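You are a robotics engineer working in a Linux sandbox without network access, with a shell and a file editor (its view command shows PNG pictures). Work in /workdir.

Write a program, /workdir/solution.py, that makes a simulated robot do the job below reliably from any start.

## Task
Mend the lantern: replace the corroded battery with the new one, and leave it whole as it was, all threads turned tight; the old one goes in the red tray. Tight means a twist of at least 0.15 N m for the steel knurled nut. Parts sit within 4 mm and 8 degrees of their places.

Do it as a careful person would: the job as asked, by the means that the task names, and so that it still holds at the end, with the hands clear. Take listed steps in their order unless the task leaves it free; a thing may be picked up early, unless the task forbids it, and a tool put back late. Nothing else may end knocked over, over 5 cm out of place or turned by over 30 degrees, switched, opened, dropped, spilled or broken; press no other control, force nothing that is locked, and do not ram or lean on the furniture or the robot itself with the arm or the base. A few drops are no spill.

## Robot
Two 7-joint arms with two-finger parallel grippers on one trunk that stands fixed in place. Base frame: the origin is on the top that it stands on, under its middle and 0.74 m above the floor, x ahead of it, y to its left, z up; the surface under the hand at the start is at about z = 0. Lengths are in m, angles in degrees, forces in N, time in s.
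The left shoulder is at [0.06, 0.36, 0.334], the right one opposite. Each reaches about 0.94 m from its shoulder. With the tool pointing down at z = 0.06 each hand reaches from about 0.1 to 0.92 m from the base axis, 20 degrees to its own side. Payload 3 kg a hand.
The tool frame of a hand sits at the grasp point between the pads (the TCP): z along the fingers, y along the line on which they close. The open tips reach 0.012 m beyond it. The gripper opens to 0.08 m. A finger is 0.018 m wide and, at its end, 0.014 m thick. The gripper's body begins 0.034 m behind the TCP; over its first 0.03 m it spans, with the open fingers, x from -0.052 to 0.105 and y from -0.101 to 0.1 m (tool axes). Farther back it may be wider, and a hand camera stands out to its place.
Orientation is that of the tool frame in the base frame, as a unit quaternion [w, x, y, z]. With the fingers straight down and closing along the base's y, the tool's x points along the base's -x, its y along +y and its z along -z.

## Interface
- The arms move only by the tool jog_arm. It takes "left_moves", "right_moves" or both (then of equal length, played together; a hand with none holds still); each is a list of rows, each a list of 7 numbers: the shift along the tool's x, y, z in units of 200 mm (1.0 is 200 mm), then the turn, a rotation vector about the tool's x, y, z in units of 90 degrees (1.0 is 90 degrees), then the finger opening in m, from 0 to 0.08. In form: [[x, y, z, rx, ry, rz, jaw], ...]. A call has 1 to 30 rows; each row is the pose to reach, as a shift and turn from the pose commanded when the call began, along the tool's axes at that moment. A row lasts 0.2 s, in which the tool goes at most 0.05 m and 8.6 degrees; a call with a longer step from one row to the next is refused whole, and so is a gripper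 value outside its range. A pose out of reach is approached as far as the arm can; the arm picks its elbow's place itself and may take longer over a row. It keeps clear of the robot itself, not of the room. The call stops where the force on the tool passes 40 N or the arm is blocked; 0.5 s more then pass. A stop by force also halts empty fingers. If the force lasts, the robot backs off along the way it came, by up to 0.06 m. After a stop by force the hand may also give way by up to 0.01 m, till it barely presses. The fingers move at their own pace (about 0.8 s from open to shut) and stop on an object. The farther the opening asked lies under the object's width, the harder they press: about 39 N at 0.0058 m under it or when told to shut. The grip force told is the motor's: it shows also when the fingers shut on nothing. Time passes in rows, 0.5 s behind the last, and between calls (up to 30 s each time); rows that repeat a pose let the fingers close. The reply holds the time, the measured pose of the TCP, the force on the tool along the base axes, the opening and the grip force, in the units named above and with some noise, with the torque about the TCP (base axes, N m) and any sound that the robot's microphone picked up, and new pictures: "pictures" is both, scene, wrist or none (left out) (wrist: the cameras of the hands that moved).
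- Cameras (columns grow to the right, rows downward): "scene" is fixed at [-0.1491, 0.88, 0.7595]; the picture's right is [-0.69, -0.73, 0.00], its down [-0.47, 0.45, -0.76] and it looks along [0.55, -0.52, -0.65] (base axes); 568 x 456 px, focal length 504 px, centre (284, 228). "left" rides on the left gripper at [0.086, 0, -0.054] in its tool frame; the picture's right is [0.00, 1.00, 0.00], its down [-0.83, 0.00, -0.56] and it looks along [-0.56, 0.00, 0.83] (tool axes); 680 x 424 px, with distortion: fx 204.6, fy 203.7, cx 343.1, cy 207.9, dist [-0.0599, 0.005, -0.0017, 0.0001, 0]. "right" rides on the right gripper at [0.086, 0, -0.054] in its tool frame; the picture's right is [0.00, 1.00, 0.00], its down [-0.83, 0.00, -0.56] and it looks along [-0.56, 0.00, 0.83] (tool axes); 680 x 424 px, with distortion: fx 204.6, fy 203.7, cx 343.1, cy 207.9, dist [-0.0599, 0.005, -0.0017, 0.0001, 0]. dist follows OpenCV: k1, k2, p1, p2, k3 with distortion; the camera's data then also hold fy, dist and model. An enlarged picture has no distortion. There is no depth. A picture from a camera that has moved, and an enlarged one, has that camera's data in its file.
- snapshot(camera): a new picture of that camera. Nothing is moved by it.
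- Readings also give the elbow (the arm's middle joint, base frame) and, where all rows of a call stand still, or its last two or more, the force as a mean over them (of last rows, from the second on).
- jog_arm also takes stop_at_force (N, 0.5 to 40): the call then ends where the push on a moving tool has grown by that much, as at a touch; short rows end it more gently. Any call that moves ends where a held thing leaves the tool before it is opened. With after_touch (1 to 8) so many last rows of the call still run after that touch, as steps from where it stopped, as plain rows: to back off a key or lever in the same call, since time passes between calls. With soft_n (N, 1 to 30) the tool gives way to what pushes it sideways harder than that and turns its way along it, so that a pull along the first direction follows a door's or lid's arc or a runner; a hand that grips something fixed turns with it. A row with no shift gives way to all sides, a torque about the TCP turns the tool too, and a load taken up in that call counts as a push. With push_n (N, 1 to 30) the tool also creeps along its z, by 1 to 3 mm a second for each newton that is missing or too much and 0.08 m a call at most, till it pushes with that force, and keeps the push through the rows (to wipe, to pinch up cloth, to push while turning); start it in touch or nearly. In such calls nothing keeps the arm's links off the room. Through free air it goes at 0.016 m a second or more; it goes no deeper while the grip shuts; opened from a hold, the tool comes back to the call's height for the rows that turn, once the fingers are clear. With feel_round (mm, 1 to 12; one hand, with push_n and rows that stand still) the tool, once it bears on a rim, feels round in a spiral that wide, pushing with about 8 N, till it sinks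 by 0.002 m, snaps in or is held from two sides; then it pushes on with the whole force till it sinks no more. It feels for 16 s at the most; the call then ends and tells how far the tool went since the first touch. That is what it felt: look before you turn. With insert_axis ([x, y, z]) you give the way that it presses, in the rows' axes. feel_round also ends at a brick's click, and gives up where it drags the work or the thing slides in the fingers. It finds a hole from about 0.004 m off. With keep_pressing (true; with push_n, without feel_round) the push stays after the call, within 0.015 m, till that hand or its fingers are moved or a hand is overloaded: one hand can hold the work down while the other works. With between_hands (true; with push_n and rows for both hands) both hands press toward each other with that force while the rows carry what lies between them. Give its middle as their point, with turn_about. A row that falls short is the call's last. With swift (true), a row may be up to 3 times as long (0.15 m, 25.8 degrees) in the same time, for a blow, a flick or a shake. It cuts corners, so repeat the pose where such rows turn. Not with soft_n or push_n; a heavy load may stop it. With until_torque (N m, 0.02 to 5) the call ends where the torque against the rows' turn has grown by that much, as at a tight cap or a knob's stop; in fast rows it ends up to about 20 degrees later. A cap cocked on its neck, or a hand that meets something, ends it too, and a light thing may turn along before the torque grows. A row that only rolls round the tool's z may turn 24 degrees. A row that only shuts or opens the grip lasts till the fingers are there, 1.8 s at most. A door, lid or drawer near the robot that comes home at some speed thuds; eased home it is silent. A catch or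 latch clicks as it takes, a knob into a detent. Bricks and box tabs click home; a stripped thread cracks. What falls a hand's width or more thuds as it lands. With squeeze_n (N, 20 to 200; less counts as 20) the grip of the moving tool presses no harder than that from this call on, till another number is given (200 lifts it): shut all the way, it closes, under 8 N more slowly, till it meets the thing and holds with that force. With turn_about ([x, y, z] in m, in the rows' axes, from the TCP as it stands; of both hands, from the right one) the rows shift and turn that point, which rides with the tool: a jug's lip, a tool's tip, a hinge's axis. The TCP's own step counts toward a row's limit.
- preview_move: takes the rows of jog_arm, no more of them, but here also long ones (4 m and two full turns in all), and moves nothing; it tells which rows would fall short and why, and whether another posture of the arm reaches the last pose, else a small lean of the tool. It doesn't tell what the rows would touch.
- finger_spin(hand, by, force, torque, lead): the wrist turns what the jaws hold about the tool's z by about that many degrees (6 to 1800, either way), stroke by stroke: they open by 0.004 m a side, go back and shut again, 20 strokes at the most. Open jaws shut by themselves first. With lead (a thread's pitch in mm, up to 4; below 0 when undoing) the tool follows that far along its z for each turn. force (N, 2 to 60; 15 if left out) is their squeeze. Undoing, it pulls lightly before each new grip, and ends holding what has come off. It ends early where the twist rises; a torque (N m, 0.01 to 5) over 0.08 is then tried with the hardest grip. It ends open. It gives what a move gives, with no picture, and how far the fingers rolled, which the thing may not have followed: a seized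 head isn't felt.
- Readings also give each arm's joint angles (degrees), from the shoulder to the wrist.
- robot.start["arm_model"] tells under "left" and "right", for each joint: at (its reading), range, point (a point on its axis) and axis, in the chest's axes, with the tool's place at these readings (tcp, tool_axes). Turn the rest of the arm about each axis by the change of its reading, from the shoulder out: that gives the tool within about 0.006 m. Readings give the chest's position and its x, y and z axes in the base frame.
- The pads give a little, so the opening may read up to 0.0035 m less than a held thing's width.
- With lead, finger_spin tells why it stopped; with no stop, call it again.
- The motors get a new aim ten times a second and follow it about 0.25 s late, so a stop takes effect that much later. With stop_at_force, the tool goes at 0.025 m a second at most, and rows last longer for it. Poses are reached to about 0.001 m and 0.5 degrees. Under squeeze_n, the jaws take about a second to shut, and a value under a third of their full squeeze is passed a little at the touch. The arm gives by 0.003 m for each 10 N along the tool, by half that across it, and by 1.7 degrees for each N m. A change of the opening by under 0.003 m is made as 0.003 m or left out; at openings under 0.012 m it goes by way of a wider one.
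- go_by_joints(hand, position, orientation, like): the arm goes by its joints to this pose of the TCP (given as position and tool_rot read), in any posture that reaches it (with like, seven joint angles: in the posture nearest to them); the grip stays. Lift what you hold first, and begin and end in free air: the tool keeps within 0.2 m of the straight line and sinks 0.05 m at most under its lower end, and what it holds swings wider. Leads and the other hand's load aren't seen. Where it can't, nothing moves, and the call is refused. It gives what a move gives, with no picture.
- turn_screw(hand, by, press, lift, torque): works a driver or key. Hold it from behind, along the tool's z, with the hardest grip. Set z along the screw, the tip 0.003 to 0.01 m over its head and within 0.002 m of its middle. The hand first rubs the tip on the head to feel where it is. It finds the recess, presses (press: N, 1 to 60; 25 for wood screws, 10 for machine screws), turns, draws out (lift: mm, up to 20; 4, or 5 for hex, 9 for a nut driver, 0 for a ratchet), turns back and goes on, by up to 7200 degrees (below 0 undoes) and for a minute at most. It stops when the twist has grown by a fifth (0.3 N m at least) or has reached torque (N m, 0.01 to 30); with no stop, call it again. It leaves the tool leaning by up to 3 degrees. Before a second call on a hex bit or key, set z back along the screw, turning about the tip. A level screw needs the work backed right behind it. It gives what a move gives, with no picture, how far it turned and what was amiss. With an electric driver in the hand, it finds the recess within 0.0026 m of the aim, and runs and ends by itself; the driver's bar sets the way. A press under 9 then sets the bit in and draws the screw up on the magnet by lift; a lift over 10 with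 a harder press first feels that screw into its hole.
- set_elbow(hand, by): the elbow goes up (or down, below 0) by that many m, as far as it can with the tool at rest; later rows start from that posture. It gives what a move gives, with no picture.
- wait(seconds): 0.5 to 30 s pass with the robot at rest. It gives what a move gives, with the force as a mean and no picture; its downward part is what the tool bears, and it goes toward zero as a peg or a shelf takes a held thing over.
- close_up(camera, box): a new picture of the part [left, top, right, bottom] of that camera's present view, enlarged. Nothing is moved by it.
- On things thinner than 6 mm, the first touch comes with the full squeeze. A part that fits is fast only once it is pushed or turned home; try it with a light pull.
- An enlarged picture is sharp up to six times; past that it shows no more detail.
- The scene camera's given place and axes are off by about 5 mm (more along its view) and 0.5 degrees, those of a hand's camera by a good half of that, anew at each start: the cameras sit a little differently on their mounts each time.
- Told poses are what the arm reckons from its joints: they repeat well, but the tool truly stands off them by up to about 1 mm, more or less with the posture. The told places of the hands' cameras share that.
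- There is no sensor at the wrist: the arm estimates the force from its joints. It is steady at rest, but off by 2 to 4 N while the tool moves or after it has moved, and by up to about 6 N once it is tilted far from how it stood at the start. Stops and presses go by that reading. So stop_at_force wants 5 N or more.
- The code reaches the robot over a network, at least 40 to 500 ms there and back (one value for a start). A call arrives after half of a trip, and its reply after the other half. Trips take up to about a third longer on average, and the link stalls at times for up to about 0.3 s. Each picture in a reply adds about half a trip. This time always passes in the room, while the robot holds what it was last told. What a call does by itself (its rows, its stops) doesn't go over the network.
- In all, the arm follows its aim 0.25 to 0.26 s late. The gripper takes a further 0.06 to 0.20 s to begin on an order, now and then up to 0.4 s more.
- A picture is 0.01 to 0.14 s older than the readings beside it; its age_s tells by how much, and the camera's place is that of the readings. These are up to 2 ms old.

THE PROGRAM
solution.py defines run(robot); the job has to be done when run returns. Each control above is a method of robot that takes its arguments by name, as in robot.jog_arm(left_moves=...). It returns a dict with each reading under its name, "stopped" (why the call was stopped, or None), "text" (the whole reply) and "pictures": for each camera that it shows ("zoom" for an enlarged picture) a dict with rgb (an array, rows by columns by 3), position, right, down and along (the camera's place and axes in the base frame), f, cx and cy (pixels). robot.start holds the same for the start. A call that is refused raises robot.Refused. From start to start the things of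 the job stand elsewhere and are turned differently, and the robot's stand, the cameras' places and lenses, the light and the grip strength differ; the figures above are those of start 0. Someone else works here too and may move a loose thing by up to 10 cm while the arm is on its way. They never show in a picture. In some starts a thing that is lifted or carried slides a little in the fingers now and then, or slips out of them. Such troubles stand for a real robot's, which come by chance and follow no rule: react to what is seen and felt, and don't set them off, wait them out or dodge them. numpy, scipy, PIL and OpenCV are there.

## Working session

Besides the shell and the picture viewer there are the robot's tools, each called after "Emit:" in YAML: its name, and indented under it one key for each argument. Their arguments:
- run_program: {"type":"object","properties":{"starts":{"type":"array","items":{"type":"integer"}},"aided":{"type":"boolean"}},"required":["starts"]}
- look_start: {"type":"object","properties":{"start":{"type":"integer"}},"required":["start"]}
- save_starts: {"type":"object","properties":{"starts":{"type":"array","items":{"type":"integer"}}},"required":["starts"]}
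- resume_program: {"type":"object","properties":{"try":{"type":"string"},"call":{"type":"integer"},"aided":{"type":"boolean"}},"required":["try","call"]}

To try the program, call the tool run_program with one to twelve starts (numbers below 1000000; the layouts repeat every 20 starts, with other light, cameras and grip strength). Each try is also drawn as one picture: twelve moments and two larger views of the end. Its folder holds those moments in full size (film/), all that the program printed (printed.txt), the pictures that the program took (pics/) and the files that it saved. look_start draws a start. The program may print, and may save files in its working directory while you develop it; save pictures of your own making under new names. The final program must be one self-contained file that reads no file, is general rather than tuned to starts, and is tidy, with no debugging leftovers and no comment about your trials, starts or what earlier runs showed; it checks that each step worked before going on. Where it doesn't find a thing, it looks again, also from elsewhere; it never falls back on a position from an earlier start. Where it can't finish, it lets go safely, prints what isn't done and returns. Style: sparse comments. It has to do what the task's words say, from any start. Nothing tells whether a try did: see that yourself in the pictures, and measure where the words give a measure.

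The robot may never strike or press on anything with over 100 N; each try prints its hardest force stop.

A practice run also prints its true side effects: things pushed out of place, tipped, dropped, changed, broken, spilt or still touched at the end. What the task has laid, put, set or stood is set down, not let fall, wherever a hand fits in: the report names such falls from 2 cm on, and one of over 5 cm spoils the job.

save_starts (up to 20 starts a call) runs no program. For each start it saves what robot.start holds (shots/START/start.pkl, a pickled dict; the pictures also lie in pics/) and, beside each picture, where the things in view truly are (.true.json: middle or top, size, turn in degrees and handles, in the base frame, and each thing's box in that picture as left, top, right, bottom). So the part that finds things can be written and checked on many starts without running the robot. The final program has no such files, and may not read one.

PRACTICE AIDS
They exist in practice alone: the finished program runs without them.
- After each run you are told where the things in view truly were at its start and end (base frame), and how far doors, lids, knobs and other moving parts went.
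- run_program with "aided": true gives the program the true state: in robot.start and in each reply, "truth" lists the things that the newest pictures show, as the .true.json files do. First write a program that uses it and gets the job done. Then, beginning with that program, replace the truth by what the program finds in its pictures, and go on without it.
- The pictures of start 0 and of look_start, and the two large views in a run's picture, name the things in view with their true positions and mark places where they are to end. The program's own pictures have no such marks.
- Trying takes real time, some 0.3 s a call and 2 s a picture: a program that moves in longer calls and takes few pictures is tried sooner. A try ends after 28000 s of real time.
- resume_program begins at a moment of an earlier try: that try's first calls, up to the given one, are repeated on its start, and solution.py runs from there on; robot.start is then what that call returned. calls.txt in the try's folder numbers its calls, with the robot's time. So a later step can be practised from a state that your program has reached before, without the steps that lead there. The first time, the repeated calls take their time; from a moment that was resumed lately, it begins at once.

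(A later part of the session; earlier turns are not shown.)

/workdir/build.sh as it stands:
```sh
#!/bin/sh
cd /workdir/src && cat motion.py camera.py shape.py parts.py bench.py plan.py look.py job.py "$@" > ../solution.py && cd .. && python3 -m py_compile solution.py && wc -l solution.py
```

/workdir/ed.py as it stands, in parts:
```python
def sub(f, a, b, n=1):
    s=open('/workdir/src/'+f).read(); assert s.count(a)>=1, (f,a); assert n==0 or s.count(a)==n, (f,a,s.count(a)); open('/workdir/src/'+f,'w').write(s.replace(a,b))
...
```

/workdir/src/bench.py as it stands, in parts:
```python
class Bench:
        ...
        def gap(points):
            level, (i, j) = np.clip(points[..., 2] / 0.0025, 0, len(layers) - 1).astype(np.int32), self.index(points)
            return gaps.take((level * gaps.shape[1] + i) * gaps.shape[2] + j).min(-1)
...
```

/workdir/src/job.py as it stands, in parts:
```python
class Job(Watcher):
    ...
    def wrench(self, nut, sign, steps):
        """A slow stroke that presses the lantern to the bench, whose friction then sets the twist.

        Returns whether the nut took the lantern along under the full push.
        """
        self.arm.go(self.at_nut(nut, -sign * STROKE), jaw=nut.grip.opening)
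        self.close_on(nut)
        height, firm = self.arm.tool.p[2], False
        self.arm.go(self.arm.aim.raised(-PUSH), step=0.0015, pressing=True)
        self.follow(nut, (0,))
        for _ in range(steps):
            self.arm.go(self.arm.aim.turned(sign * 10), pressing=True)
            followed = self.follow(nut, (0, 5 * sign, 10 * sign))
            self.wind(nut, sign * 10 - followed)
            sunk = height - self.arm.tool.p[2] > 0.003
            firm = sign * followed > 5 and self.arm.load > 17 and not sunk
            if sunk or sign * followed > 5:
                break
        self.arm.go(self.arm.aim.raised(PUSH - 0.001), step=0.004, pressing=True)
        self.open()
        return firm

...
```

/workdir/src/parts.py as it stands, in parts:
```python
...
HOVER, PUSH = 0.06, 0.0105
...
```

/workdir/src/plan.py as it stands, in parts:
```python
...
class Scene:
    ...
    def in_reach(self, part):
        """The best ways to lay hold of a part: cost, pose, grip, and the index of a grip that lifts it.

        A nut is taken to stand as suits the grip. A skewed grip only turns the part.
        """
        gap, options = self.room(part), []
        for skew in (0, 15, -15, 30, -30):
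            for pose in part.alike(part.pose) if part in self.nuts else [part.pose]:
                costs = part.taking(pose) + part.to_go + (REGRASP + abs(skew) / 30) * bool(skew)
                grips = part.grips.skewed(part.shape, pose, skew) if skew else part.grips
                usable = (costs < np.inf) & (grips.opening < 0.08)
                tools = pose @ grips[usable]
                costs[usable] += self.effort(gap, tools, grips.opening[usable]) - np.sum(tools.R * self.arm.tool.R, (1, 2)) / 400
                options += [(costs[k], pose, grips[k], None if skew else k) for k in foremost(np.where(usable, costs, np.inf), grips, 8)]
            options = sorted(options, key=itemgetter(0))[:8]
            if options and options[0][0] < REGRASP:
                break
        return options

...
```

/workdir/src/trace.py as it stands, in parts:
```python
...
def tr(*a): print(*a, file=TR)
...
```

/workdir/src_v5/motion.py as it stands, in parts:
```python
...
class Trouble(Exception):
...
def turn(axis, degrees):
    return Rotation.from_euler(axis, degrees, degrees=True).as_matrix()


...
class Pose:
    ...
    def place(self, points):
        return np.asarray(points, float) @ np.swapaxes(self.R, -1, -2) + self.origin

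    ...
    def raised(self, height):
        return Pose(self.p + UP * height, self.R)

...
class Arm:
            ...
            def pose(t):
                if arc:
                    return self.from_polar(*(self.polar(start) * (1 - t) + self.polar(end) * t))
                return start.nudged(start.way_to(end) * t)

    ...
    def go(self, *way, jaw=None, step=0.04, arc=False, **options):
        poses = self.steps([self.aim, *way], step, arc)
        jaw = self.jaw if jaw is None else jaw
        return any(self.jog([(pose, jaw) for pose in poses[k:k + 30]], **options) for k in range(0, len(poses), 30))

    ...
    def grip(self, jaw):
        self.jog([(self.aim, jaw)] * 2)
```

```bash
cd /workdir && cp -r src src_v6 && python3 - <<'EOF'
from ed import *
sub('src/job.py', """        height, firm = self.arm.tool.p[2], False
        self.arm.go(self.arm.aim.raised(-PUSH), step=0.0015, pressing=True)
""", """        height, firm = self.arm.tool.p[2], False
        ease = 0.85 if nut.slack < -240 else 1.0  # weak fingers slip on the knurl under the full push
        self.arm.go(self.arm.aim.raised(-PUSH * ease), step=0.0015, pressing=True)
""")
sub('src/job.py', "self.arm.load > 17 and not sunk", "self.arm.load > 17 * ease and not sunk")
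sub('src/job.py', "self.arm.aim.raised(PUSH - 0.001)", "self.arm.aim.raised(PUSH * ease - 0.001)")
sub('src/job.py', "Returns whether the nut took the lantern along under the full push.", "Returns whether the nut took the lantern along under that push.")
sub('src/plan.py', """                options += [(costs[k]""", """                if skew:
                    swung = (pose.place(part.shape.cloud) - tools.origin) @ turn('z', -skew) + tools.origin
                    costs[usable] += 2 * (gap(swung) < 0.002)
                options += [(costs[k]""")
EOF
cat ed.py; grep -n "swung" -B8 -A6 src/plan.py; cat mc12.py | head -70
```

```text
def sub(f, a, b, n=1):
    s=open('/workdir/src/'+f).read(); assert s.count(a)>=1, (f,a); assert n==0 or s.count(a)==n, (f,a,s.count(a)); open('/workdir/src/'+f,'w').write(s.replace(a,b))
def between(f, a, b, new):
    s=open('/workdir/src/'+f).read(); i=s.index(a); j=s.index(b,i) if b else len(s); open('/workdir/src/'+f,'w').write(s[:i]+new+s[j:])
from mc10 import *
import mc5
def lift(self,part,grip): self.held,self.grip,self.hold=part,grip,grip.inverse(); self.place=part.pose,part.pose; self.log.append('L'+part.name[:2])
def set_down(self,rel,rest): self.held.pose=rest; self.held=None
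def square_up(self,part,g):
    tool=part.pose@g; y=tool.R[:,1]; self.tried.append(tool); self.log.append('K')
    sk=min((0,15,-15,30,-30),key=lambda k:-max(np.abs((turn('z',k)@part.pose.R).T@y))if part not in self.nuts or abs((part.pose.R.T@y)[2])>0.7 else abs((turn('z',k)@part.pose.R)[:,2]@y))
    c=Pose(tool.p); part.pose=c.turned(sk)@c.inverse()@part.pose
def approach(self,part,grip): self.grip=grip
def carry_lantern(self,pose): self.put_lantern(pose); self.log.append('ML')
for f in (lift,set_down,square_up,approach,carry_lantern): setattr(Job,f.__name__,f)
Job.examine=lambda *a:True; Job.watch=Job.recover=lambda *a:None
def test(s):
    job,part=get(s); job.log=[]; job.tried=[]; job.home=job.body.pose; job.kept_free=[]; t=time.process_time()
    if s[1] in (5,6): job.tight=[job.parts[11-s[1]]]
    for k in range(2):
        try: job.pick_up(part); return 'ok',part.name,job.log,round(time.process_time()-t)
        except Trouble as e: r=str(e)
    return r,part.name,job.log,round(time.process_time()-t)
if __name__=='__main__':
    bad,T=pickle.load(open('B10.pkl','rb'))
    L=[s for s in bad if s[1] not in (5,6)]+[end_state(s) for s in bad if s[1] in (5,6)][::2]
    for r in Pool(2).imap(test,L): print(*r,flush=True)Traceback (most recent call last):
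  File "<stdin>", line 2, in <module>
  File "/workdir/ed.py", line 2, in sub
    s=open('/workdir/src/'+f).read(); assert s.count(a)>=1, (f,a); assert n==0 or s.count(a)==n, (f,a,s.count(a)); open('/workdir/src/'+f,'w').write(s.replace(a,b))
      ~~~~^^^^^^^^^^^^^^^^^^^
FileNotFoundError: [Errno 2] No such file or directory: '/workdir/src/src/job.py'
```

```bash
cd /workdir && python3 - <<'EOF'
from ed import *
sub('job.py', """        height, firm = self.arm.tool.p[2], False
        self.arm.go(self.arm.aim.raised(-PUSH), step=0.0015, pressing=True)
""", """        height, firm = self.arm.tool.p[2], False
        ease = 0.85 if nut.slack < -240 else 1.0  # weak fingers slip on the knurl under the full push
        self.arm.go(self.arm.aim.raised(-PUSH * ease), step=0.0015, pressing=True)
""")
sub('job.py', "self.arm.load > 17 and not sunk", "self.arm.load > 17 * ease and not sunk")
sub('job.py', "self.arm.aim.raised(PUSH - 0.001)", "self.arm.aim.raised(PUSH * ease - 0.001)")
sub('job.py', "Returns whether the nut took the lantern along under the full push.", "Returns whether the nut took the lantern along under that push.")
sub('plan.py', """                options += [(costs[k]""", """                if skew:
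                    swung = (pose.place(part.shape.cloud) - tools.origin) @ turn('z', -skew) + tools.origin
                    costs[usable] += 2 * (gap(swung) < 0.002)
                options += [(costs[k]""")
EOF
./build.sh; head -12 mc5.py | cut -c1-200; time python3 mc12.py 2>&1 | cut -c1-150
```

```text
1601 solution.py
from lost import *
import sys, dev
from multiprocessing import Pool
def base_job(run):
    k=int(run.split('start')[1]); job=Job(FakeRobot(k)); load_bench(job,run); return job
def load_bench(job,run):
    st=FakeRobot(int(run.split('start')[1])).start; job.arm=Arm(type('R',(),{'start':st})(),'left')
    b=Bench.__new__(Bench); b.cells=grid(job.arm.shoulder[:2] + [0.3, 0.0], (0.36, 0.55), b.CELL, 0.0); b.height=pickle.load(open(f'runs/{run}/height.pkl','rb')); job.bench=b
ORDER=['BODY','BATTERY','BRIDGE','HOOD','HANDLE','NUT','NUT','BATTERY','HOLLOW_TRAY']
def states(run):
    F=pickle.load(open(f'runs/{run}/fits.pkl','rb')); out={}
    for f in F:
the hood is out of reach hood [] 1
the contact bridge is out of reach contact bridge [] 1
the new battery is out of reach new battery [] 1
the handle is out of reach handle [] 0
the contact bridge does not come to stand contact bridge ['K', 'K', 'K', 'Lco', 'Lco', 'Lco', 'Lco', 'Lco', 'Lco', 'Lco', 'Lco', 'Lco', 'Lco', 'Lco', 
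the contact bridge is out of reach contact bridge [] 0
ok new battery ['Lne', 'Lne', 'Lne'] 5
ok new battery ['Lne', 'Lne', 'Lne', 'Lne'] 4
the handle is out of reach handle [] 0
the contact bridge is out of reach contact bridge [] 0
ok new battery ['K', 'Lne', 'Lne', 'Lne'] 4
the nut is out of reach nut [] 1
the nut is out of reach nut [] 1
the nut is out of reach nut [] 1
the nut is out of reach nut [] 1
the nut is out of reach nut [] 1
the nut is out of reach nut [] 1
the nut is out of reach nut [] 1
the nut is out of reach nut [] 1
the nut is out of reach nut ['K', 'K', 'K', 'K', 'K', 'K', 'K', 'K', 'K', 'K', 'K'] 8
the nut is out of reach nut [] 1
the nut is out of reach nut [] 1
the nut is out of reach nut ['K', 'K', 'K', 'K', 'K', 'K', 'K', 'K'] 6
the nut is out of reach nut [] 1
the nut is out of reach nut [] 1
the nut is out of reach nut [] 1
the nut is out of reach nut [] 1
real	0m36.506s
user	1m9.530s
sys	0m2.298s
```

```bash
cd /workdir && cat > src/x8.py <<'EOF'


RNG = np.random.default_rng()
_in_reach = Job.in_reach
def _ir(self, part):
    if part in self.nuts and self.tight and not self.kept_free and sys._getframe(1).f_code.co_name in ('refit_nuts', '<listcomp>'): return []
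    return _in_reach(self, part)
Job.in_reach = _ir
SLIPS = []
_see_hold2 = Job.see_hold
def _sh2(self):
    _see_hold2(self); part = self.held
    if part not in SLIPS and RNG.random() < (0.7 if part in self.nuts else 0.3):
        SLIPS.append(part); tr('DROP', part.name, part.pose.p); print('DROP', part.name)
        self.arm.grip(self.grip.width + 0.008); self.arm.grip(0.0)
        raise Trouble('slip')
Job.see_hold = _sh2
EOF
./build.sh trace.py x8.py
```

```text
1722 solution.py
```

Emit:
run_program:
  starts: [173,174,175,176,177,178]
  aided: true

```text
start 173: the program ran to its end; ended at 1056 s after 468 calls; force stops 0; side effects: none; picture: runs/035_start173/film.png
truly, at the start (base frame, m): orange lantern middle [0.286, 0.422, 0.074], turned -92.0 degrees; new battery middle [0.234, 0.224, 0.053], turned -85.0 degrees; lantern hood middle [0.309, 0.422, 0.101], turned -92.0 degrees; lantern handle middle [0.309, 0.422, 0.147], turned -92.0 degrees; steel knurled nut middle [0.31, 0.465, 0.138], turned -92.0 degrees; steel knurled nut middle [0.307, 0.379, 0.138], turned -92.0 degrees; scrap tray top [0.151, 0.612, 0.004], turned -69.0 degrees; leaflet middle [0.582, -0.12, 0.133], turned -90.0 degrees; long valve cover middle [0.398, 0.03, 0.007], turned -90.0 degrees; leaflet middle [0.583, 0.347, 0.133], turned -90.0 degrees; refilled battery middle [0.298, -0.12, 0.058], turned -90.0 degrees
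truly, at the end (base frame, m): orange lantern middle [0.348, 0.418, 0.074], turned -77.0 degrees; new battery middle [0.371, 0.424, 0.058], turned -77.0 degrees; contact bridge middle [0.37, 0.424, 0.111], turned -77.0 degrees; lantern hood middle [0.37, 0.424, 0.102], turned -77.0 degrees; lantern handle middle [0.448, 0.431, 0.022], turned -66.0 degrees; steel knurled nut middle [0.36, 0.621, 0.007], turned 149.0 degrees; steel knurled nut middle [0.435, 0.62, 0.007], turned 128.0 degrees; corroded battery middle [0.156, 0.632, 0.057], turned -79.0 degrees; leaflet middle [0.585, 0.346, 0.133], turned -90.0 degrees; plate pack middle [0.371, -0.416, 0.06], turned -90.0 degrees; plate pack middle [0.371, -0.478, 0.06], turned -90.0 degrees; plate pack middle [0.265, -0.416, 0.06], turned -90.0 degrees; plate pack middle [0.265, -0.478, 0.06], turned -90.0 degrees; red bolt carton middle [0.408, 0.284, 0.01], turned -98.0 degrees; drying board middle [0.318, -0.478, 0.01], turned -90.0 degrees
truly, parts that move: flat brown box inner wall turns from 90 (shut) to 0 (open) degrees: 0 at the start, 0 to 0 on the way, 0 at the end; flat brown box right front ear turns from 90 (shut) to 0 (open) degrees: -0 at the start, -0 to -0 on the way, -0 at the end; flat brown box wall top turns from 90 (shut) to 0 (open) degrees: -0 at the start, -0 to -0 on the way, -0 at the end; flat brown box front wall turns from 90 (shut) to 0 (open) degrees: -0 at the start, -0 to -0 on the way, -0 at the end; flat brown box right side turns from 90 (shut) to 0 (open) degrees: -0 at the start, -0 to -0 on the way, -0 at the end; flat brown box left front ear turns from 90 (shut) to 0 (open) degrees: -0 at the start, -0 to -0 on the way, -0 at the end
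DROP handle
!! #299 slip
!! #325 the handle is out of reach
!! #342 the handle is out of reach
!! #359 the handle is out of reach
!! #376 the handle is out of reach
!! #393 the handle is out of reach
!! #410 the handle is out of reach
!! #427 the handle is out of reach
!! #444 the handle is out of reach
!! #461 the handle is out of reach
!! #461 the handle is out of reach
Stopped: the handle is out of reach. Not done: fit the handle; fit and tighten the nuts; stand the lantern back; lift the hand clear
t=1056 calls=468

start 174: the program ran to its end; ended at 1674 s after 745 calls; force stops 0; side effects: none; picture: runs/035_start174/film.png
truly, at the start (base frame, m): orange lantern middle [0.272, 0.408, 0.074], turned -89.0 degrees; new battery middle [0.196, 0.293, 0.053], turned -72.0 degrees; lantern hood middle [0.295, 0.409, 0.101], turned -89.0 degrees; lantern handle middle [0.295, 0.409, 0.147], turned -89.0 degrees; steel knurled nut middle [0.295, 0.452, 0.138], turned -89.0 degrees; steel knurled nut middle [0.296, 0.366, 0.138], turned -89.0 degrees; scrap tray top [0.187, 0.575, 0.004], turned -71.0 degrees; leaflet middle [0.601, 0.381, 0.133], turned -96.0 degrees; leaflet middle [0.582, -0.12, 0.133], turned -90.0 degrees; long valve cover middle [0.398, 0.03, 0.007], turned -90.0 degrees; red bolt carton middle [0.408, 0.284, 0.01], turned -98.0 degrees; red tray middle [0.187, 0.575, 0.015], turned -71.0 degrees; rubber valve cap middle [0.283, 0.048, 0.006], turned -90.0 degrees; refilled battery middle [0.298, -0.12, 0.058], turned -90.0 degrees; rubber valve cap middle [0.283, 0.094, 0.006], turned -90.0 degrees
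truly, at the end (base frame, m): orange lantern middle [0.274, 0.409, 0.074], turned -89.0 degrees; lantern hood middle [0.296, 0.409, 0.101], turned -89.0 degrees; lantern handle middle [0.297, 0.409, 0.147], turned -89.0 degrees; steel knurled nut middle [0.296, 0.453, 0.138], turned 96.0 degrees; steel knurled nut middle [0.298, 0.367, 0.138], turned -85.0 degrees; corroded battery middle [0.201, 0.598, 0.057], turned -95.0 degrees; scrap tray top [0.187, 0.575, 0.004], turned -71.0 degrees; red bolt carton middle [0.408, 0.284, 0.01], turned -98.0 degrees; leaflet middle [0.601, 0.381, 0.133], turned -96.0 degrees; plate pack middle [0.371, -0.416, 0.06], turned -90.0 degrees; plate pack middle [0.371, -0.478, 0.06], turned -90.0 degrees; plate pack middle [0.265, -0.416, 0.06], turned -90.0 degrees; red tray middle [0.187, 0.575, 0.015], turned -71.0 degrees; plate pack middle [0.265, -0.478, 0.06], turned -90.0 degrees; drying board middle [0.318, -0.478, 0.01], turned -90.0 degrees
truly, parts that move: flat brown box inner wall turns from 90 (shut) to 0 (open) degrees: 0 at the start, 0 to 0 on the way, 0 at the end; flat brown box right front ear turns from 90 (shut) to 0 (open) degrees: -0 at the start, -0 to -0 on the way, -0 at the end; flat brown box wall top turns from 90 (shut) to 0 (open) degrees: -0 at the start, -0 to -0 on the way, -0 at the end; flat brown box front wall turns from 90 (shut) to 0 (open) degrees: -0 at the start, -0 to -0 on the way, -0 at the end; flat brown box right side turns from 90 (shut) to 0 (open) degrees: -0 at the start, -0 to -0 on the way, -0 at the end
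DROP contact bridge
!! #265 slip
!! #444 the contact bridge does not come to stand
DROP nut
!! #512 slip
DROP nut
!! #654 slip
t=1674 calls=745

start 175: the program ran to its end; ended at 1243 s after 604 calls; force stops 0; side effects: none; picture: runs/035_start175/film.png
truly, at the start (base frame, m): orange lantern middle [0.23, 0.386, 0.074], turned -63.0 degrees; new battery middle [0.21, 0.269, 0.053], turned -87.0 degrees; lantern hood middle [0.251, 0.396, 0.101], turned -63.0 degrees; lantern handle middle [0.251, 0.396, 0.147], turned -63.0 degrees; steel knurled nut middle [0.231, 0.435, 0.138], turned -63.0 degrees; steel knurled nut middle [0.27, 0.358, 0.138], turned -63.0 degrees; scrap tray top [0.302, 0.586, 0.004], turned -119.0 degrees; leaflet middle [0.582, -0.12, 0.133], turned -90.0 degrees; leaflet middle [0.593, 0.419, 0.133], turned -88.0 degrees; long valve cover middle [0.398, 0.03, 0.007], turned -90.0 degrees; red tray middle [0.302, 0.586, 0.015], turned -119.0 degrees; refilled battery middle [0.298, -0.12, 0.058], turned -90.0 degrees
truly, at the end (base frame, m): orange lantern middle [0.232, 0.388, 0.074], turned -63.0 degrees; lantern hood middle [0.253, 0.397, 0.101], turned -64.0 degrees; lantern handle middle [0.253, 0.397, 0.147], turned -63.0 degrees; steel knurled nut middle [0.233, 0.436, 0.138], turned -48.0 degrees; steel knurled nut middle [0.272, 0.36, 0.138], turned 130.0 degrees; corroded battery middle [0.304, 0.583, 0.057], turned -75.0 degrees; scrap tray top [0.302, 0.586, 0.004], turned -119.0 degrees; red bolt carton middle [0.408, 0.284, 0.01], turned -98.0 degrees; red tray middle [0.302, 0.586, 0.015], turned -119.0 degrees; plate pack middle [0.371, -0.416, 0.06], turned -90.0 degrees; plate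 pack middle [0.371, -0.478, 0.06], turned -90.0 degrees; plate pack middle [0.265, -0.416, 0.06], turned -90.0 degrees; plate pack middle [0.265, -0.478, 0.06], turned -90.0 degrees; leaflet middle [0.593, 0.419, 0.133], turned -88.0 degrees; drying board middle [0.318, -0.478, 0.01], turned -90.0 degrees
truly, parts that move: flat brown box inner wall turns from 90 (shut) to 0 (open) degrees: 0 at the start, 0 to 0 on the way, 0 at the end; flat brown box right front ear turns from 90 (shut) to 0 (open) degrees: -0 at the start, -0 to -0 on the way, -0 at the end; flat brown box wall top turns from 90 (shut) to 0 (open) degrees: -0 at the start, -0 to -0 on the way, -0 at the end; flat brown box front wall turns from 90 (shut) to 0 (open) degrees: -0 at the start, -0 to -0 on the way, -0 at the end; flat brown box right side turns from 90 (shut) to 0 (open) degrees: -0 at the start, -0 to -0 on the way, -0 at the end
DROP handle
!! #300 slip
DROP nut
!! #375 slip
DROP nut
!! #515 slip
t=1242 calls=604

start 176: the program ran to its end; ended at 1291 s after 572 calls; force stops 0; side effects: none; picture: runs/035_start176/film.png
truly, at the start (base frame, m): orange lantern middle [0.275, 0.367, 0.074], turned -109.0 degrees; new battery middle [0.265, 0.213, 0.053], turned -88.0 degrees; lantern hood middle [0.297, 0.359, 0.101], turned -109.0 degrees; lantern handle middle [0.297, 0.359, 0.147], turned -109.0 degrees; steel knurled nut middle [0.311, 0.4, 0.138], turned -109.0 degrees; steel knurled nut middle [0.283, 0.319, 0.138], turned -109.0 degrees; scrap tray top [0.303, 0.58, 0.004], turned -56.0 degrees; leaflet middle [0.582, -0.12, 0.133], turned -90.0 degrees; long valve cover middle [0.398, 0.03, 0.007], turned -90.0 degrees; red tray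 middle [0.303, 0.58, 0.015], turned -56.0 degrees; leaflet middle [0.607, 0.396, 0.133], turned -86.0 degrees; red bolt carton middle [0.408, 0.284, 0.01], turned -98.0 degrees; rubber valve cap middle [0.283, 0.048, 0.006], turned -90.0 degrees; rubber valve cap middle [0.283, 0.094, 0.006], turned -90.0 degrees; refilled battery middle [0.298, -0.12, 0.058], turned -90.0 degrees; rubber valve cap middle [0.283, 0.002, 0.006], turned -90.0 degrees
truly, at the end (base frame, m): orange lantern middle [0.277, 0.368, 0.074], turned -109.0 degrees; lantern hood middle [0.298, 0.36, 0.101], turned -109.0 degrees; lantern handle middle [0.299, 0.361, 0.147], turned -109.0 degrees; steel knurled nut middle [0.313, 0.402, 0.138], turned 135.0 degrees; steel knurled nut middle [0.285, 0.32, 0.138], turned 116.0 degrees; corroded battery middle [0.304, 0.579, 0.057], turned -105.0 degrees; scrap tray top [0.303, 0.58, 0.004], turned -56.0 degrees; red bolt carton middle [0.408, 0.284, 0.01], turned -98.0 degrees; plate pack middle [0.371, -0.416, 0.06], turned -90.0 degrees; leaflet middle [0.607, 0.396, 0.133], turned -86.0 degrees; plate pack middle [0.371, -0.478, 0.06], turned -90.0 degrees; plate pack middle [0.265, -0.416, 0.06], turned -90.0 degrees; plate pack middle [0.265, -0.478, 0.06], turned -90.0 degrees; red tray middle [0.303, 0.58, 0.015], turned -56.0 degrees; rubber valve cap middle [0.283, 0.094, 0.006], turned -90.0 degrees; drying board middle [0.318, -0.478, 0.01], turned -90.0 degrees
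truly, parts that move: flat brown box inner wall turns from 90 (shut) to 0 (open) degrees: 0 at the start, 0 to 0 on the way, 0 at the end; flat brown box right front ear turns from 90 (shut) to 0 (open) degrees: -0 at the start, -0 to -0 on the way, -0 at the end; flat brown box wall top turns from 90 (shut) to 0 (open) degrees: -0 at the start, -0 to -0 on the way, -0 at the end; flat brown box front wall turns from 90 (shut) to 0 (open) degrees: -0 at the start, -0 to -0 on the way, -0 at the end; flat brown box right side turns from 90 (shut) to 0 (open) degrees: -0 at the start, -0 to -0 on the way, -0 at the end; flat brown box right back ear turns from 90 (shut) to 0 (open) degrees: 0 at the start, 0 to 0 on the way, 0 at the end; flat brown box left front ear turns from 90 (shut) to 0 (open) degrees: -0 at the start, -0 to -0 on the way, -0 at the end
DROP nut
!! #317 slip
DROP nut
!! #475 slip
t=1291 calls=572

start 177: the program ran to its end; ended at 1364 s after 669 calls; force stops 0; side effects: none; picture: runs/035_start177/film.png
truly, at the start (base frame, m): orange lantern middle [0.241, 0.414, 0.074], turned -98.0 degrees; new battery middle [0.216, 0.307, 0.053], turned -78.0 degrees; lantern hood middle [0.264, 0.411, 0.101], turned -98.0 degrees; lantern handle middle [0.264, 0.411, 0.147], turned -98.0 degrees; steel knurled nut middle [0.27, 0.454, 0.138], turned -98.0 degrees; steel knurled nut middle [0.258, 0.369, 0.138], turned -98.0 degrees; scrap tray top [0.247, 0.627, 0.004], turned -61.0 degrees; leaflet middle [0.582, -0.12, 0.133], turned -90.0 degrees; red tray middle [0.247, 0.627, 0.015], turned -61.0 degrees; leaflet middle [0.567, 0.328, 0.133], turned -96.0 degrees; long valve cover middle [0.398, 0.03, 0.007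], turned -90.0 degrees; red bolt carton middle [0.408, 0.284, 0.01], turned -98.0 degrees; blue gauge carton middle [0.368, 0.82, 0.01], turned -86.0 degrees; flat brown box inner wall middle [0.183, 0.77, 0.002], turned to 0.0 degrees (shut 90.0, open 0.0); flat brown box right front ear middle [0.288, 0.821, 0.002], turned to -0.0 degrees (shut 90.0, open 0.0); flat brown box wall top middle [0.183, 0.796, 0.002], turned to -0.0 degrees (shut 90.0, open 0.0)
truly, at the end (base frame, m): orange lantern middle [0.242, 0.416, 0.074], turned -98.0 degrees; lantern hood middle [0.264, 0.413, 0.101], turned -98.0 degrees; lantern handle middle [0.264, 0.413, 0.147], turned 82.0 degrees; steel knurled nut middle [0.271, 0.455, 0.138], turned 99.0 degrees; steel knurled nut middle [0.258, 0.37, 0.138], turned 8.0 degrees; corroded battery middle [0.244, 0.626, 0.057], turned -75.0 degrees; scrap tray top [0.247, 0.627, 0.004], turned -61.0 degrees; red bolt carton middle [0.408, 0.284, 0.01], turned -98.0 degrees; leaflet middle [0.567, 0.328, 0.133], turned -96.0 degrees; plate pack middle [0.371, -0.416, 0.06], turned -90.0 degrees; plate pack middle [0.371, -0.478, 0.06], turned -90.0 degrees; plate pack middle [0.265, -0.416, 0.06], turned -90.0 degrees; plate pack middle [0.265, -0.478, 0.06], turned -90.0 degrees; red tray middle [0.247, 0.627, 0.015], turned -61.0 degrees; drying board middle [0.318, -0.478, 0.01], turned -90.0 degrees
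truly, parts that move: flat brown box inner wall turns from 90 (shut) to 0 (open) degrees: 0 at the start, 0 to 0 on the way, 0 at the end; flat brown box right front ear turns from 90 (shut) to 0 (open) degrees: -0 at the start, -0 to -0 on the way, -0 at the end; flat brown box wall top turns from 90 (shut) to 0 (open) degrees: -0 at the start, -0 to -0 on the way, -0 at the end; flat brown box right side turns from 90 (shut) to 0 (open) degrees: -0 at the start, -0 to -0 on the way, -0 at the end; flat brown box front wall turns from 90 (shut) to 0 (open) degrees: -0 at the start, -0 to -0 on the way, -0 at the end; flat brown box left front ear turns from 90 (shut) to 0 (open) degrees: -0 at the start, -0 to -0 on the way, -0 at the end
!! #178 stopped in row 11 (left hand): the held thing left the tool;
DROP handle
!! #313 slip
!! #368 the handle does not reach the bench
!! #374 the handle is not where it was
!! #507 the nut is not where it was
t=1364 calls=669

start 178: the program ran to its end; ended at 2077 s after 865 calls; force stops 0; side effects: none; picture: runs/035_start178/film.png
truly, at the start (base frame, m): orange lantern middle [0.247, 0.354, 0.074], turned -71.0 degrees; new battery middle [0.276, 0.231, 0.053], turned -122.0 degrees; lantern hood middle [0.268, 0.362, 0.101], turned -71.0 degrees; lantern handle middle [0.268, 0.362, 0.147], turned -71.0 degrees; steel knurled nut middle [0.254, 0.402, 0.138], turned -71.0 degrees; steel knurled nut middle [0.282, 0.321, 0.138], turned -71.0 degrees; scrap tray top [0.302, 0.507, 0.004], turned -89.0 degrees; red tray middle [0.302, 0.507, 0.015], turned -89.0 degrees; leaflet middle [0.582, -0.12, 0.133], turned -90.0 degrees; red bolt carton middle [0.408, 0.284, 0.01], turned -98.0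 degrees; long valve cover middle [0.398, 0.03, 0.007], turned -90.0 degrees; leaflet middle [0.604, 0.447, 0.133], turned -92.0 degrees; rubber valve cap middle [0.283, 0.094, 0.006], turned -90.0 degrees
truly, at the end (base frame, m): orange lantern middle [0.407, 0.378, 0.074], turned -88.0 degrees; new battery middle [0.43, 0.379, 0.058], turned -88.0 degrees; contact bridge middle [0.43, 0.38, 0.111], turned -88.0 degrees; lantern hood middle [0.428, 0.379, 0.102], turned -88.0 degrees; lantern handle middle [0.481, 0.384, 0.042], turned -88.0 degrees; steel knurled nut middle [0.435, 0.17, 0.007], turned 118.0 degrees; corroded battery middle [0.323, 0.515, 0.057], turned -90.0 degrees; scrap tray top [0.302, 0.507, 0.004], turned -89.0 degrees; plate pack middle [0.371, -0.416, 0.06], turned -90.0 degrees; plate pack middle [0.371, -0.478, 0.06], turned -90.0 degrees; plate pack middle [0.265, -0.416, 0.06], turned -90.0 degrees; plate pack middle [0.265, -0.478, 0.06], turned -90.0 degrees; leaflet middle [0.605, 0.447, 0.133], turned -92.0 degrees; drying board middle [0.318, -0.478, 0.01], turned -90.0 degrees; red bolt carton middle [0.408, 0.284, 0.01], turned -98.0 degrees
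truly, parts that move: flat brown box inner wall turns from 90 (shut) to 0 (open) degrees: 0 at the start, 0 to 0 on the way, 0 at the end; flat brown box right front ear turns from 90 (shut) to 0 (open) degrees: -0 at the start, -0 to -0 on the way, -0 at the end; flat brown box wall top turns from 90 (shut) to 0 (open) degrees: -0 at the start, -0 to -0 on the way, -0 at the end; flat brown box front wall turns from 90 (shut) to 0 (open) degrees: -0 at the start, -0 to -0 on the way, -0 at the end; flat brown box right side turns from 90 (shut) to 0 (open) degrees: -0 at the start, -0 to -0 on the way, -0 at the end
!! #191 no free place for the contact bridge
!! #289 the hood has shifted in the fingers
!! #295 the hood is not where it was
DROP handle
!! #344 slip
!! #426 the handle is nowhere to be seen
!! #459 the handle is out of reach
!! #485 the handle is out of reach
!! #553 the handle is nowhere to be seen
!! #593 the handle is out of reach
!! #661 the handle is nowhere to be seen
!! #722 the handle is nowhere to be seen
!! #790 the handle is nowhere to be seen
!! #858 the handle is nowhere to be seen
!! #858 the handle is nowhere to be seen
Stopped: the handle is nowhere to be seen. Not done: fit the handle; fit and tighten the nuts; stand the lantern back; lift the hand clear
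t=2077 calls=865
```

```bash
cd /workdir && cat tn.sh story.sh; ./tn.sh 035_start178 183 200 150 | head -60; echo ......; ./tn.sh 035_start178 280 310 150 | head -70
```

```text
#!/bin/sh
# tn.sh run_start from to [width]
grep -v "T \(leaflet\|red bolt\|long\|blue\)" /workdir/runs/$1/trace.txt | awk -v a="$2" -v b="$3" '$1 ~ /^#[0-9]+$/ {n=substr($1,2)+0} n>=a && n<=b' | sed "s/stopped in row \([0-9]*\) (left hand): //; s/{'stop_at_force': \([0-9]*\)}/sf\1/; s/ tz [-0-9.]*//; s/the force on the tool changed/touch/" | cut -c1-${4:-170}
#!/bin/sh
# story.sh run_start : one line per drop
awk '/^  #/{n=substr($1,2)} /^DROP/{printf "\n#%s %s %s", n, substr($2,1,6), substr($0,index($0,"["))} /^    cands/&&/half 0.025/{match($0,/\[[^[]*\[[^]]*\]/); x=substr($0,RSTART+1,RLENGTH-1); gsub(/ +/," ",x); printf " {%s}", x} /^DRAG/{printf " DRAG"} /^    grip regrasp/{printf " G"} /^    grip skew/{printf " K"} /^MOVE_LANTERN/{printf " ML"} /fit .* see_on_studs/{printf " studs%s",$NF} /^!! Trouble/&&!/slip$/&&!/as it lay/{printf " !%s(%s)", n, substr($0,12,34)} /leant/{printf " LEANT"} END{print ""}' /workdir/runs/$1/trace.txt | cut -c1-${2:-330}
  #183 t422 jog3  [0.3744, 0.6492, 0.1005] yaw 20.4 tilt 0.2 f [0.3, 1.4, 2.1] w 0.07 q [-16   9 -25]  
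  #184 close_up [195, 110, 489, 294]
      T lantern hood (0.374, 0.649, 0.024, 20.0, 0)
    fit HOOD see [0.3743 0.65   0.    ] yaw 20.5 tilt 0.0 moved [-0.7 -0.   0. ] 0.5 share 1.00 
REMOVE contact bridge t422
TAKE_OFF contact bridge t422
  #185 t427 jog17  [0.4286, 0.3781, 0.1863] yaw -88.4 tilt 0.6 f [-1.8, 1.0, 2.6] w 0.031 q [ 13 -16 -17]  
  #186 t428 jog1 sf15 [0.4289, 0.3783, 0.1793] yaw -88.2 tilt 0.4 f [-1.0, 0.3, 2.4] w 0.031 q [ 13 -15 -17]  
  #187 close_up [145, 94, 491, 310]
      T corroded battery (0.43, 0.379, 0.058, -88.0, 0)
    fit BODY fit_lantern [ 0.4298  0.3792 -0.    ] yaw -88.1 tilt 0.0 moved [-0.   0.3  0. ] 0.0 share 0.92 
    fit BRIDGE see [0.4297 0.3791 0.105 ] yaw -88.2 tilt 0.0 moved [-0.1 -0.2  0. ] -0.1 share 0.96 
  #188 t429 jog1  [0.429, 0.3787, 0.1637] yaw -88.2 tilt 0.4 f [-0.2, 2.3, 2.3] w 0.031 q [ 14 -12 -18]  
  #189 t432 jog12 sf7 [0.4293, 0.3793, 0.1187] yaw -88.2 tilt 0.4 f [0.6, 1.1, 1.9] w 0.031 q [ 15  -3 -19]  
  #190 t433 jog2  [0.4293, 0.3792, 0.1188] yaw -88.2 tilt 0.2 f [0.9, 0.7, 2.7] w 0.0195 q [ 15  -3 -19]  
  #191 snapshot 
!! Trouble no free place for the contact bridge
RECOVER t433
FREE_HAND t433
  #192 t434 jog1  [0.4293, 0.3792, 0.1188] yaw -88.2 tilt 0.2 f [0.9, 0.7, 2.7] w 0.0195 q [ 15  -3 -19]  
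  #193 t436 jog2  [0.4293, 0.3792, 0.1187] yaw -88.2 tilt 0.2 f [0.9, 0.8, 2.5] w 0.0275 q [ 15  -3 -19]  
  #194 t437 jog5  [0.4288, 0.3792, 0.1588] yaw -88.2 tilt 0.2 f [-1.3, 0.3, 3.3] w 0.0275 q [ 14 -11 -18]  
REMOVE contact bridge t437
TAKE_OFF contact bridge t437
  #195 t438 jog2  [0.4298, 0.3786, 0.1799] yaw -88.2 tilt 0.2 f [0.6, 0.7, 1.3] w 0.0315 q [ 13 -15 -17]  
  #196 t439 jog1 sf15 [0.4296, 0.3786, 0.1795] yaw -88.2 tilt 0.2 f [0.7, 0.6, 1.5] w 0.0315 q [ 13 -15 -18]  
  #197 close_up [144, 93, 490, 309]
    fit BODY fit_lantern [ 0.4297  0.3791 -0.    ] yaw -88.1 tilt 0.0 moved [-0.1 -0.1  0. ] -0.0 share 0.92 
    fit BRIDGE see [0.4294 0.3791 0.105 ] yaw -88.2 tilt 0.0 moved [-0.2  0.1  0. ] 0.0 share 0.97 
  #198 t440 jog1  [0.4294, 0.379, 0.1647] yaw -88.2 tilt 0.3 f [-1.0, 0.1, 2.3] w 0.0315 q [ 13 -12 -18]  
  #199 t443 jog12 sf7 [0.4296, 0.3791, 0.1197] yaw -88.2 tilt 0.4 f [-1.0, 2.8, 3.5] w 0.0315 q [ 15  -3 -19]  
  #200 t444 jog2  [0.4296, 0.3791, 0.1195] yaw -88.2 tilt 0.4 f [-0.9, 2.8, 3.5] w 0.0195 q [ 15  -3 -19]  
......
  #280 t630 jog3 sf15 [0.3746, 0.6499, 0.1006] yaw 20.2 tilt 0.0 f [0.0, 0.8, 4.1] w 0.0703 q [-29   8 -13]  
  #281 close_up [192, 108, 488, 293]
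    fit HOOD see [0.3742 0.6498 0.    ] yaw 20.5 tilt 0.0 moved [-0.1 -0.2  0. ] 0.0 share 1.00 
  #282 t631 jog1  [0.3739, 0.6504, 0.0855] yaw 20.7 tilt 0.0 f [1.6, 1.3, 3.9] w 0.0703 q [-30  11 -12]  
  #283 t634 jog12 sf7 [0.3741, 0.6498, 0.0399] yaw 20.7 tilt 0.0 f [-0.4, 0.0, 3.1] w 0.0703 q [-33  19  -8]  
  #284 t635 jog2  [0.3741, 0.6499, 0.0399] yaw 20.7 tilt 0.2 f [-0.5, 0.2, 2.6] w 0.058 q [-32  19  -8]  
  #285 close_up [150, 137, 527, 372]
      T lantern hood (0.324, 0.631, 0.024, 20.0, 0)
    fit HOOD sight [0.3738 0.6499 0.0001] yaw 20.6 tilt 0.1 moved [-0.2 -0.2  0. ] -0.1 share 0.22 
  #286 t637 jog4  [0.3742, 0.6495, 0.0601] yaw 20.7 tilt 0.2 f [-0.8, 1.0, 1.8] w 0.058 q [-31  15 -10]  
PUT_ON hood t637
  #287 t641 jog18  [0.4299, 0.3337, 0.2149] yaw -88.2 tilt 0.2 f [-0.7, 1.3, 1.5] w 0.058 q [  4 -20   0]  
  #288 t642 jog1 sf15 [0.4305, 0.3342, 0.2015] yaw -88.2 tilt 0.4 f [-0.6, -0.8, 3.0] w 0.058 q [  4 -18   0]  
  #289 close_up [73, 41, 604, 372]
      T lantern hood (0.429, 0.388, 0.185, -88.0, 1)
    fit HOOD see_hold [0.4306 0.3344 0.1618] yaw -88.4 tilt 0.3 moved [ 0.  0. -0.] 0.0 share 0.23 
!! Trouble the hood has shifted in the fingers
RECOVER t642
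FREE_HAND t642
PARK t642
    parking [0.39  0.665 0.   ] rest 0 tip 0 lean 0 cz 0.0 effort 0.00 0.1s
SET_DOWN t642
  #290 t646 jog11  [0.391, 0.6645, 0.2253] yaw -120.1 tilt 0.2 f [-0.2, 0.9, 3.3] w 0.058 q [ -9  -9 -34]  
  #291 t654 jog4 sf15 [0.3911, 0.6649, 0.0796] yaw -120.2 tilt 0.2 f [2.0, 0.1, 1.2] w 0.058 q [-13  16 -26]  
  #292 t658 jog18 sf6 [0.3906, 0.6655, 0.0398] yaw -120.2 tilt 0.3 f [1.2, 1.2, 1.0] w 0.058 q [-19  23 -18] STOP touch 
  #293 t659 jog2  [0.3907, 0.6655, 0.0397] yaw -120.2 tilt 0.3 f [1.2, 1.1, 1.4] w 0.07 q [-19  23 -18]  
  #294 t660 jog3  [0.3897, 0.665, 0.1001] yaw -120.2 tilt 0.3 f [-0.8, 0.8, 2.0] w 0.07 q [-12  12 -28]  
  #295 close_up [192, 109, 488, 294]
      T lantern hood (0.418, 0.712, 0.024, -120.0, 0)
    fit HOOD see [0.3964 0.675  0.    ] yaw -120.1 tilt 0.0 moved [ 6.4 10.   0. ] -0.1 share 0.31 
!! Trouble the hood is not where it was
RECOVER t660
FREE_HAND t660
  #296 t662 jog1  [0.3898, 0.6652, 0.0998] yaw -120.2 tilt 0.3 f [-0.8, 0.8, 2.0] w 0.07 q [-13  12 -28]  
  #297 t663 jog2  [0.3898, 0.6652, 0.0997] yaw -120.2 tilt 0.3 f [-0.8, 0.8, 2.0] w 0.078 q [-13  12 -28]  
  #298 t664 jog4  [0.3897, 0.6648, 0.1398] yaw -120.2 tilt 0.3 f [-0.9, 3.1, 0.6] w 0.078 q [-11   4 -31]  
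FIND hood t664
  #299 t666 jog7  [0.4333, 0.7208, 0.3301] yaw -127.3 tilt 0.4 f [-0.4, 1.4, 4.1] w 0.078 q [-10  -5 -34]  
  #300 close_up [133, 29, 543, 285]
  #301 t670 jog17  [0.3212, 0.6736, 0.3305] yaw -7.0 tilt 0.1 f [-0.4, 0.9, 3.0] w 0.078 q [-30 -26 -19]  
  #302 close_up [164, 63, 500, 272]
  #303 t674 jog16  [0.4177, 0.5997, 0.3294] yaw 112.8 tilt 0.2 f [0.7, 0.5, 2.0] w 0.078 q [-41 -20   6]  
  #304 close_up [163, 43, 546, 281]
    cands hood half 0.13 1.6s [0.75 0.88 r0 [418 711  23]] [0.48 0.57 r3 [418 711  24]] [0.17 0.24 r2 [417 711  29]] [0.15 0.21 r2 [417 711  29]]
EXAMINE hood t674
  #305 t683 jog30  [0.4578, 0.7623, 0.3297] yaw -117.7 tilt 0.3 f [0.1, -0.7, 3.7] w 0.078 q [-30   4 -16]  
  #306 t683 jog1  [0.4583, 0.7683, 0.3301] yaw -125.4 tilt 0.3 f [0.1, 0.7, 2.8] w 0.078 q [-30   4 -16]  
  #307 close_up [228, 103, 454, 244]
  #308 t687 jog16  [0.3476, 0.718, 0.3305] yaw -5.5 tilt 0.3 f [-1.3, 0.2, 3.3] w 0.078 q [-40 -15 -11]  
  #309 close_up [240, 112, 438, 236]
  #310 t692 jog17  [0.4471, 0.6471, 0.3292] yaw 114.7 tilt 0.2 f [0.8, 0.0, 3.4] w 0.078 q [-44 -11   7]  
```

```bash
cd /workdir && grep -h "parking\|^TAKE_OFF" runs/035_start178/trace.txt | head -14; for r in runs/028_* runs/031_* runs/035_*; do echo -n "$r: "; awk '/^TAKE_OFF/{t=1} /parking/&&t{printf "%s ", $(NF-1); t=0} END{print ""}' $r/trace.txt; done; cat runs/02[89]_*/trace.txt runs/03[15]_*/trace.txt | awk '$1=="fit" && $3=="sight"{print $2, $NF}' | sort | awk '{a[$1]=a[$1]" "$2; n[$1]++} END{for(k in a) print k, n[k], substr(a[k],1,70)}'
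```

```text
TAKE_OFF nut t66
    parking [0.435 0.17  0.   ] rest 0 tip 0 lean 0 cz 0.0 effort 0.00 0.4s
TAKE_OFF nut t215
    parking [0.435 0.59  0.   ] rest 0 tip 0 lean 0 cz 0.0 effort 0.00 0.4s
TAKE_OFF handle t360
    parking [0.36 0.17 0.  ] rest 0 tip 0 lean 0 cz 0.0 effort 0.03 0.3s
TAKE_OFF hood t391
    parking [0.375 0.65  0.   ] rest 0 tip 0 lean 0 cz 0.0 effort 0.00 0.5s
TAKE_OFF contact bridge t422
TAKE_OFF contact bridge t437
    parking [0.495 0.17  0.   ] rest 0 tip 0 lean 0 cz 0.0 effort 0.16 0.1s
TAKE_OFF corroded battery t467
    parking [0.42  0.515 0.   ] rest 0 tip 0 lean 20 cz 0.0 effort 0.16 0.7s
    parking [0.39  0.665 0.   ] rest 0 tip 0 lean 0 cz 0.0 effort 0.00 0.1s
runs/028_start140: 0.06 0.06 0.04 
runs/028_start141: 0.00 0.00 0.00 0.27 0.16 0.00 
runs/028_start142: 0.01 0.00 0.00 0.00 0.13 0.27 
runs/028_start143: 0.00 0.01 0.01 0.16 0.27 0.27 
runs/028_start144: 0.00 0.00 0.00 0.01 0.00 0.00 0.00 0.00 
runs/028_start145: 0.00 0.00 0.00 0.04 0.16 0.03 
runs/028_start146: 0.00 0.01 0.00 0.06 0.11 0.00 
runs/028_start147: 0.00 0.00 0.00 0.00 0.31 0.00 
runs/028_start148: 0.00 0.00 0.00 0.00 0.13 0.00 
runs/028_start149: 0.00 0.00 0.01 0.00 0.00 0.00 
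runs/028_start150: 0.00 0.00 0.00 0.01 0.01 0.01 
runs/028_start151: 0.02 0.01 0.16 0.00 0.13 0.00 
runs/031_start161: 0.00 0.06 0.00 0.01 0.27 0.00 
runs/031_start162: 0.00 0.00 0.00 0.01 0.00 0.02 
runs/031_start163: 0.00 0.00 0.01 0.13 0.06 0.00 
runs/031_start164: 0.00 0.00 0.00 0.00 0.01 0.00 
runs/031_start165: 0.00 0.00 0.00 0.00 0.21 0.00 
runs/031_start166: 0.00 0.01 0.00 0.00 0.00 0.21 0.00 
runs/031_start167: 0.01 0.00 0.00 0.00 0.31 0.06 
runs/031_start168: 0.00 0.01 0.00 0.00 0.13 0.00 
runs/031_start169: 0.00 0.00 0.00 0.00 0.06 0.01 
runs/031_start170: 0.00 0.00 0.00 0.03 0.01 0.01 
runs/031_start171: 0.03 0.06 0.16 0.00 0.11 0.21 
runs/031_start172: 0.01 0.13 0.01 5.76 0.51 0.00 
runs/035_start173: 0.00 0.00 0.04 0.00 0.01 0.00 
runs/035_start174: 0.00 0.00 0.01 0.00 0.04 0.00 
runs/035_start175: 0.00 0.00 0.01 0.01 0.13 0.31 
runs/035_start176: 0.01 0.01 0.00 0.00 0.06 0.00 
runs/035_start177: 0.00 0.00 0.00 0.34 0.27 0.21 0.31 
runs/035_start178: 0.00 0.00 0.03 0.00 0.16 0.16 
NUT 61  0.77 0.86 0.87 0.87 0.87 0.88 0.88 0.88 0.89 0.89 0.89 0.89 0.90 0.91
BRIDGE 35  0.95 0.96 0.97 0.97 0.97 0.98 0.98 0.98 0.98 0.98 0.98 0.98 0.99 0.99
BATTERY 37  0.94 0.94 0.95 0.95 0.96 0.96 0.96 0.96 0.96 0.97 0.97 0.97 0.97 0.97
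HANDLE 36  0.96 0.97 0.98 0.98 0.98 0.98 0.98 0.98 0.98 0.98 0.98 0.98 0.98 0.99
HOOD 34  0.22 0.88 0.89 0.91 0.93 0.93 0.96 0.97 0.97 0.97 0.97 0.98 0.98 0.98
```

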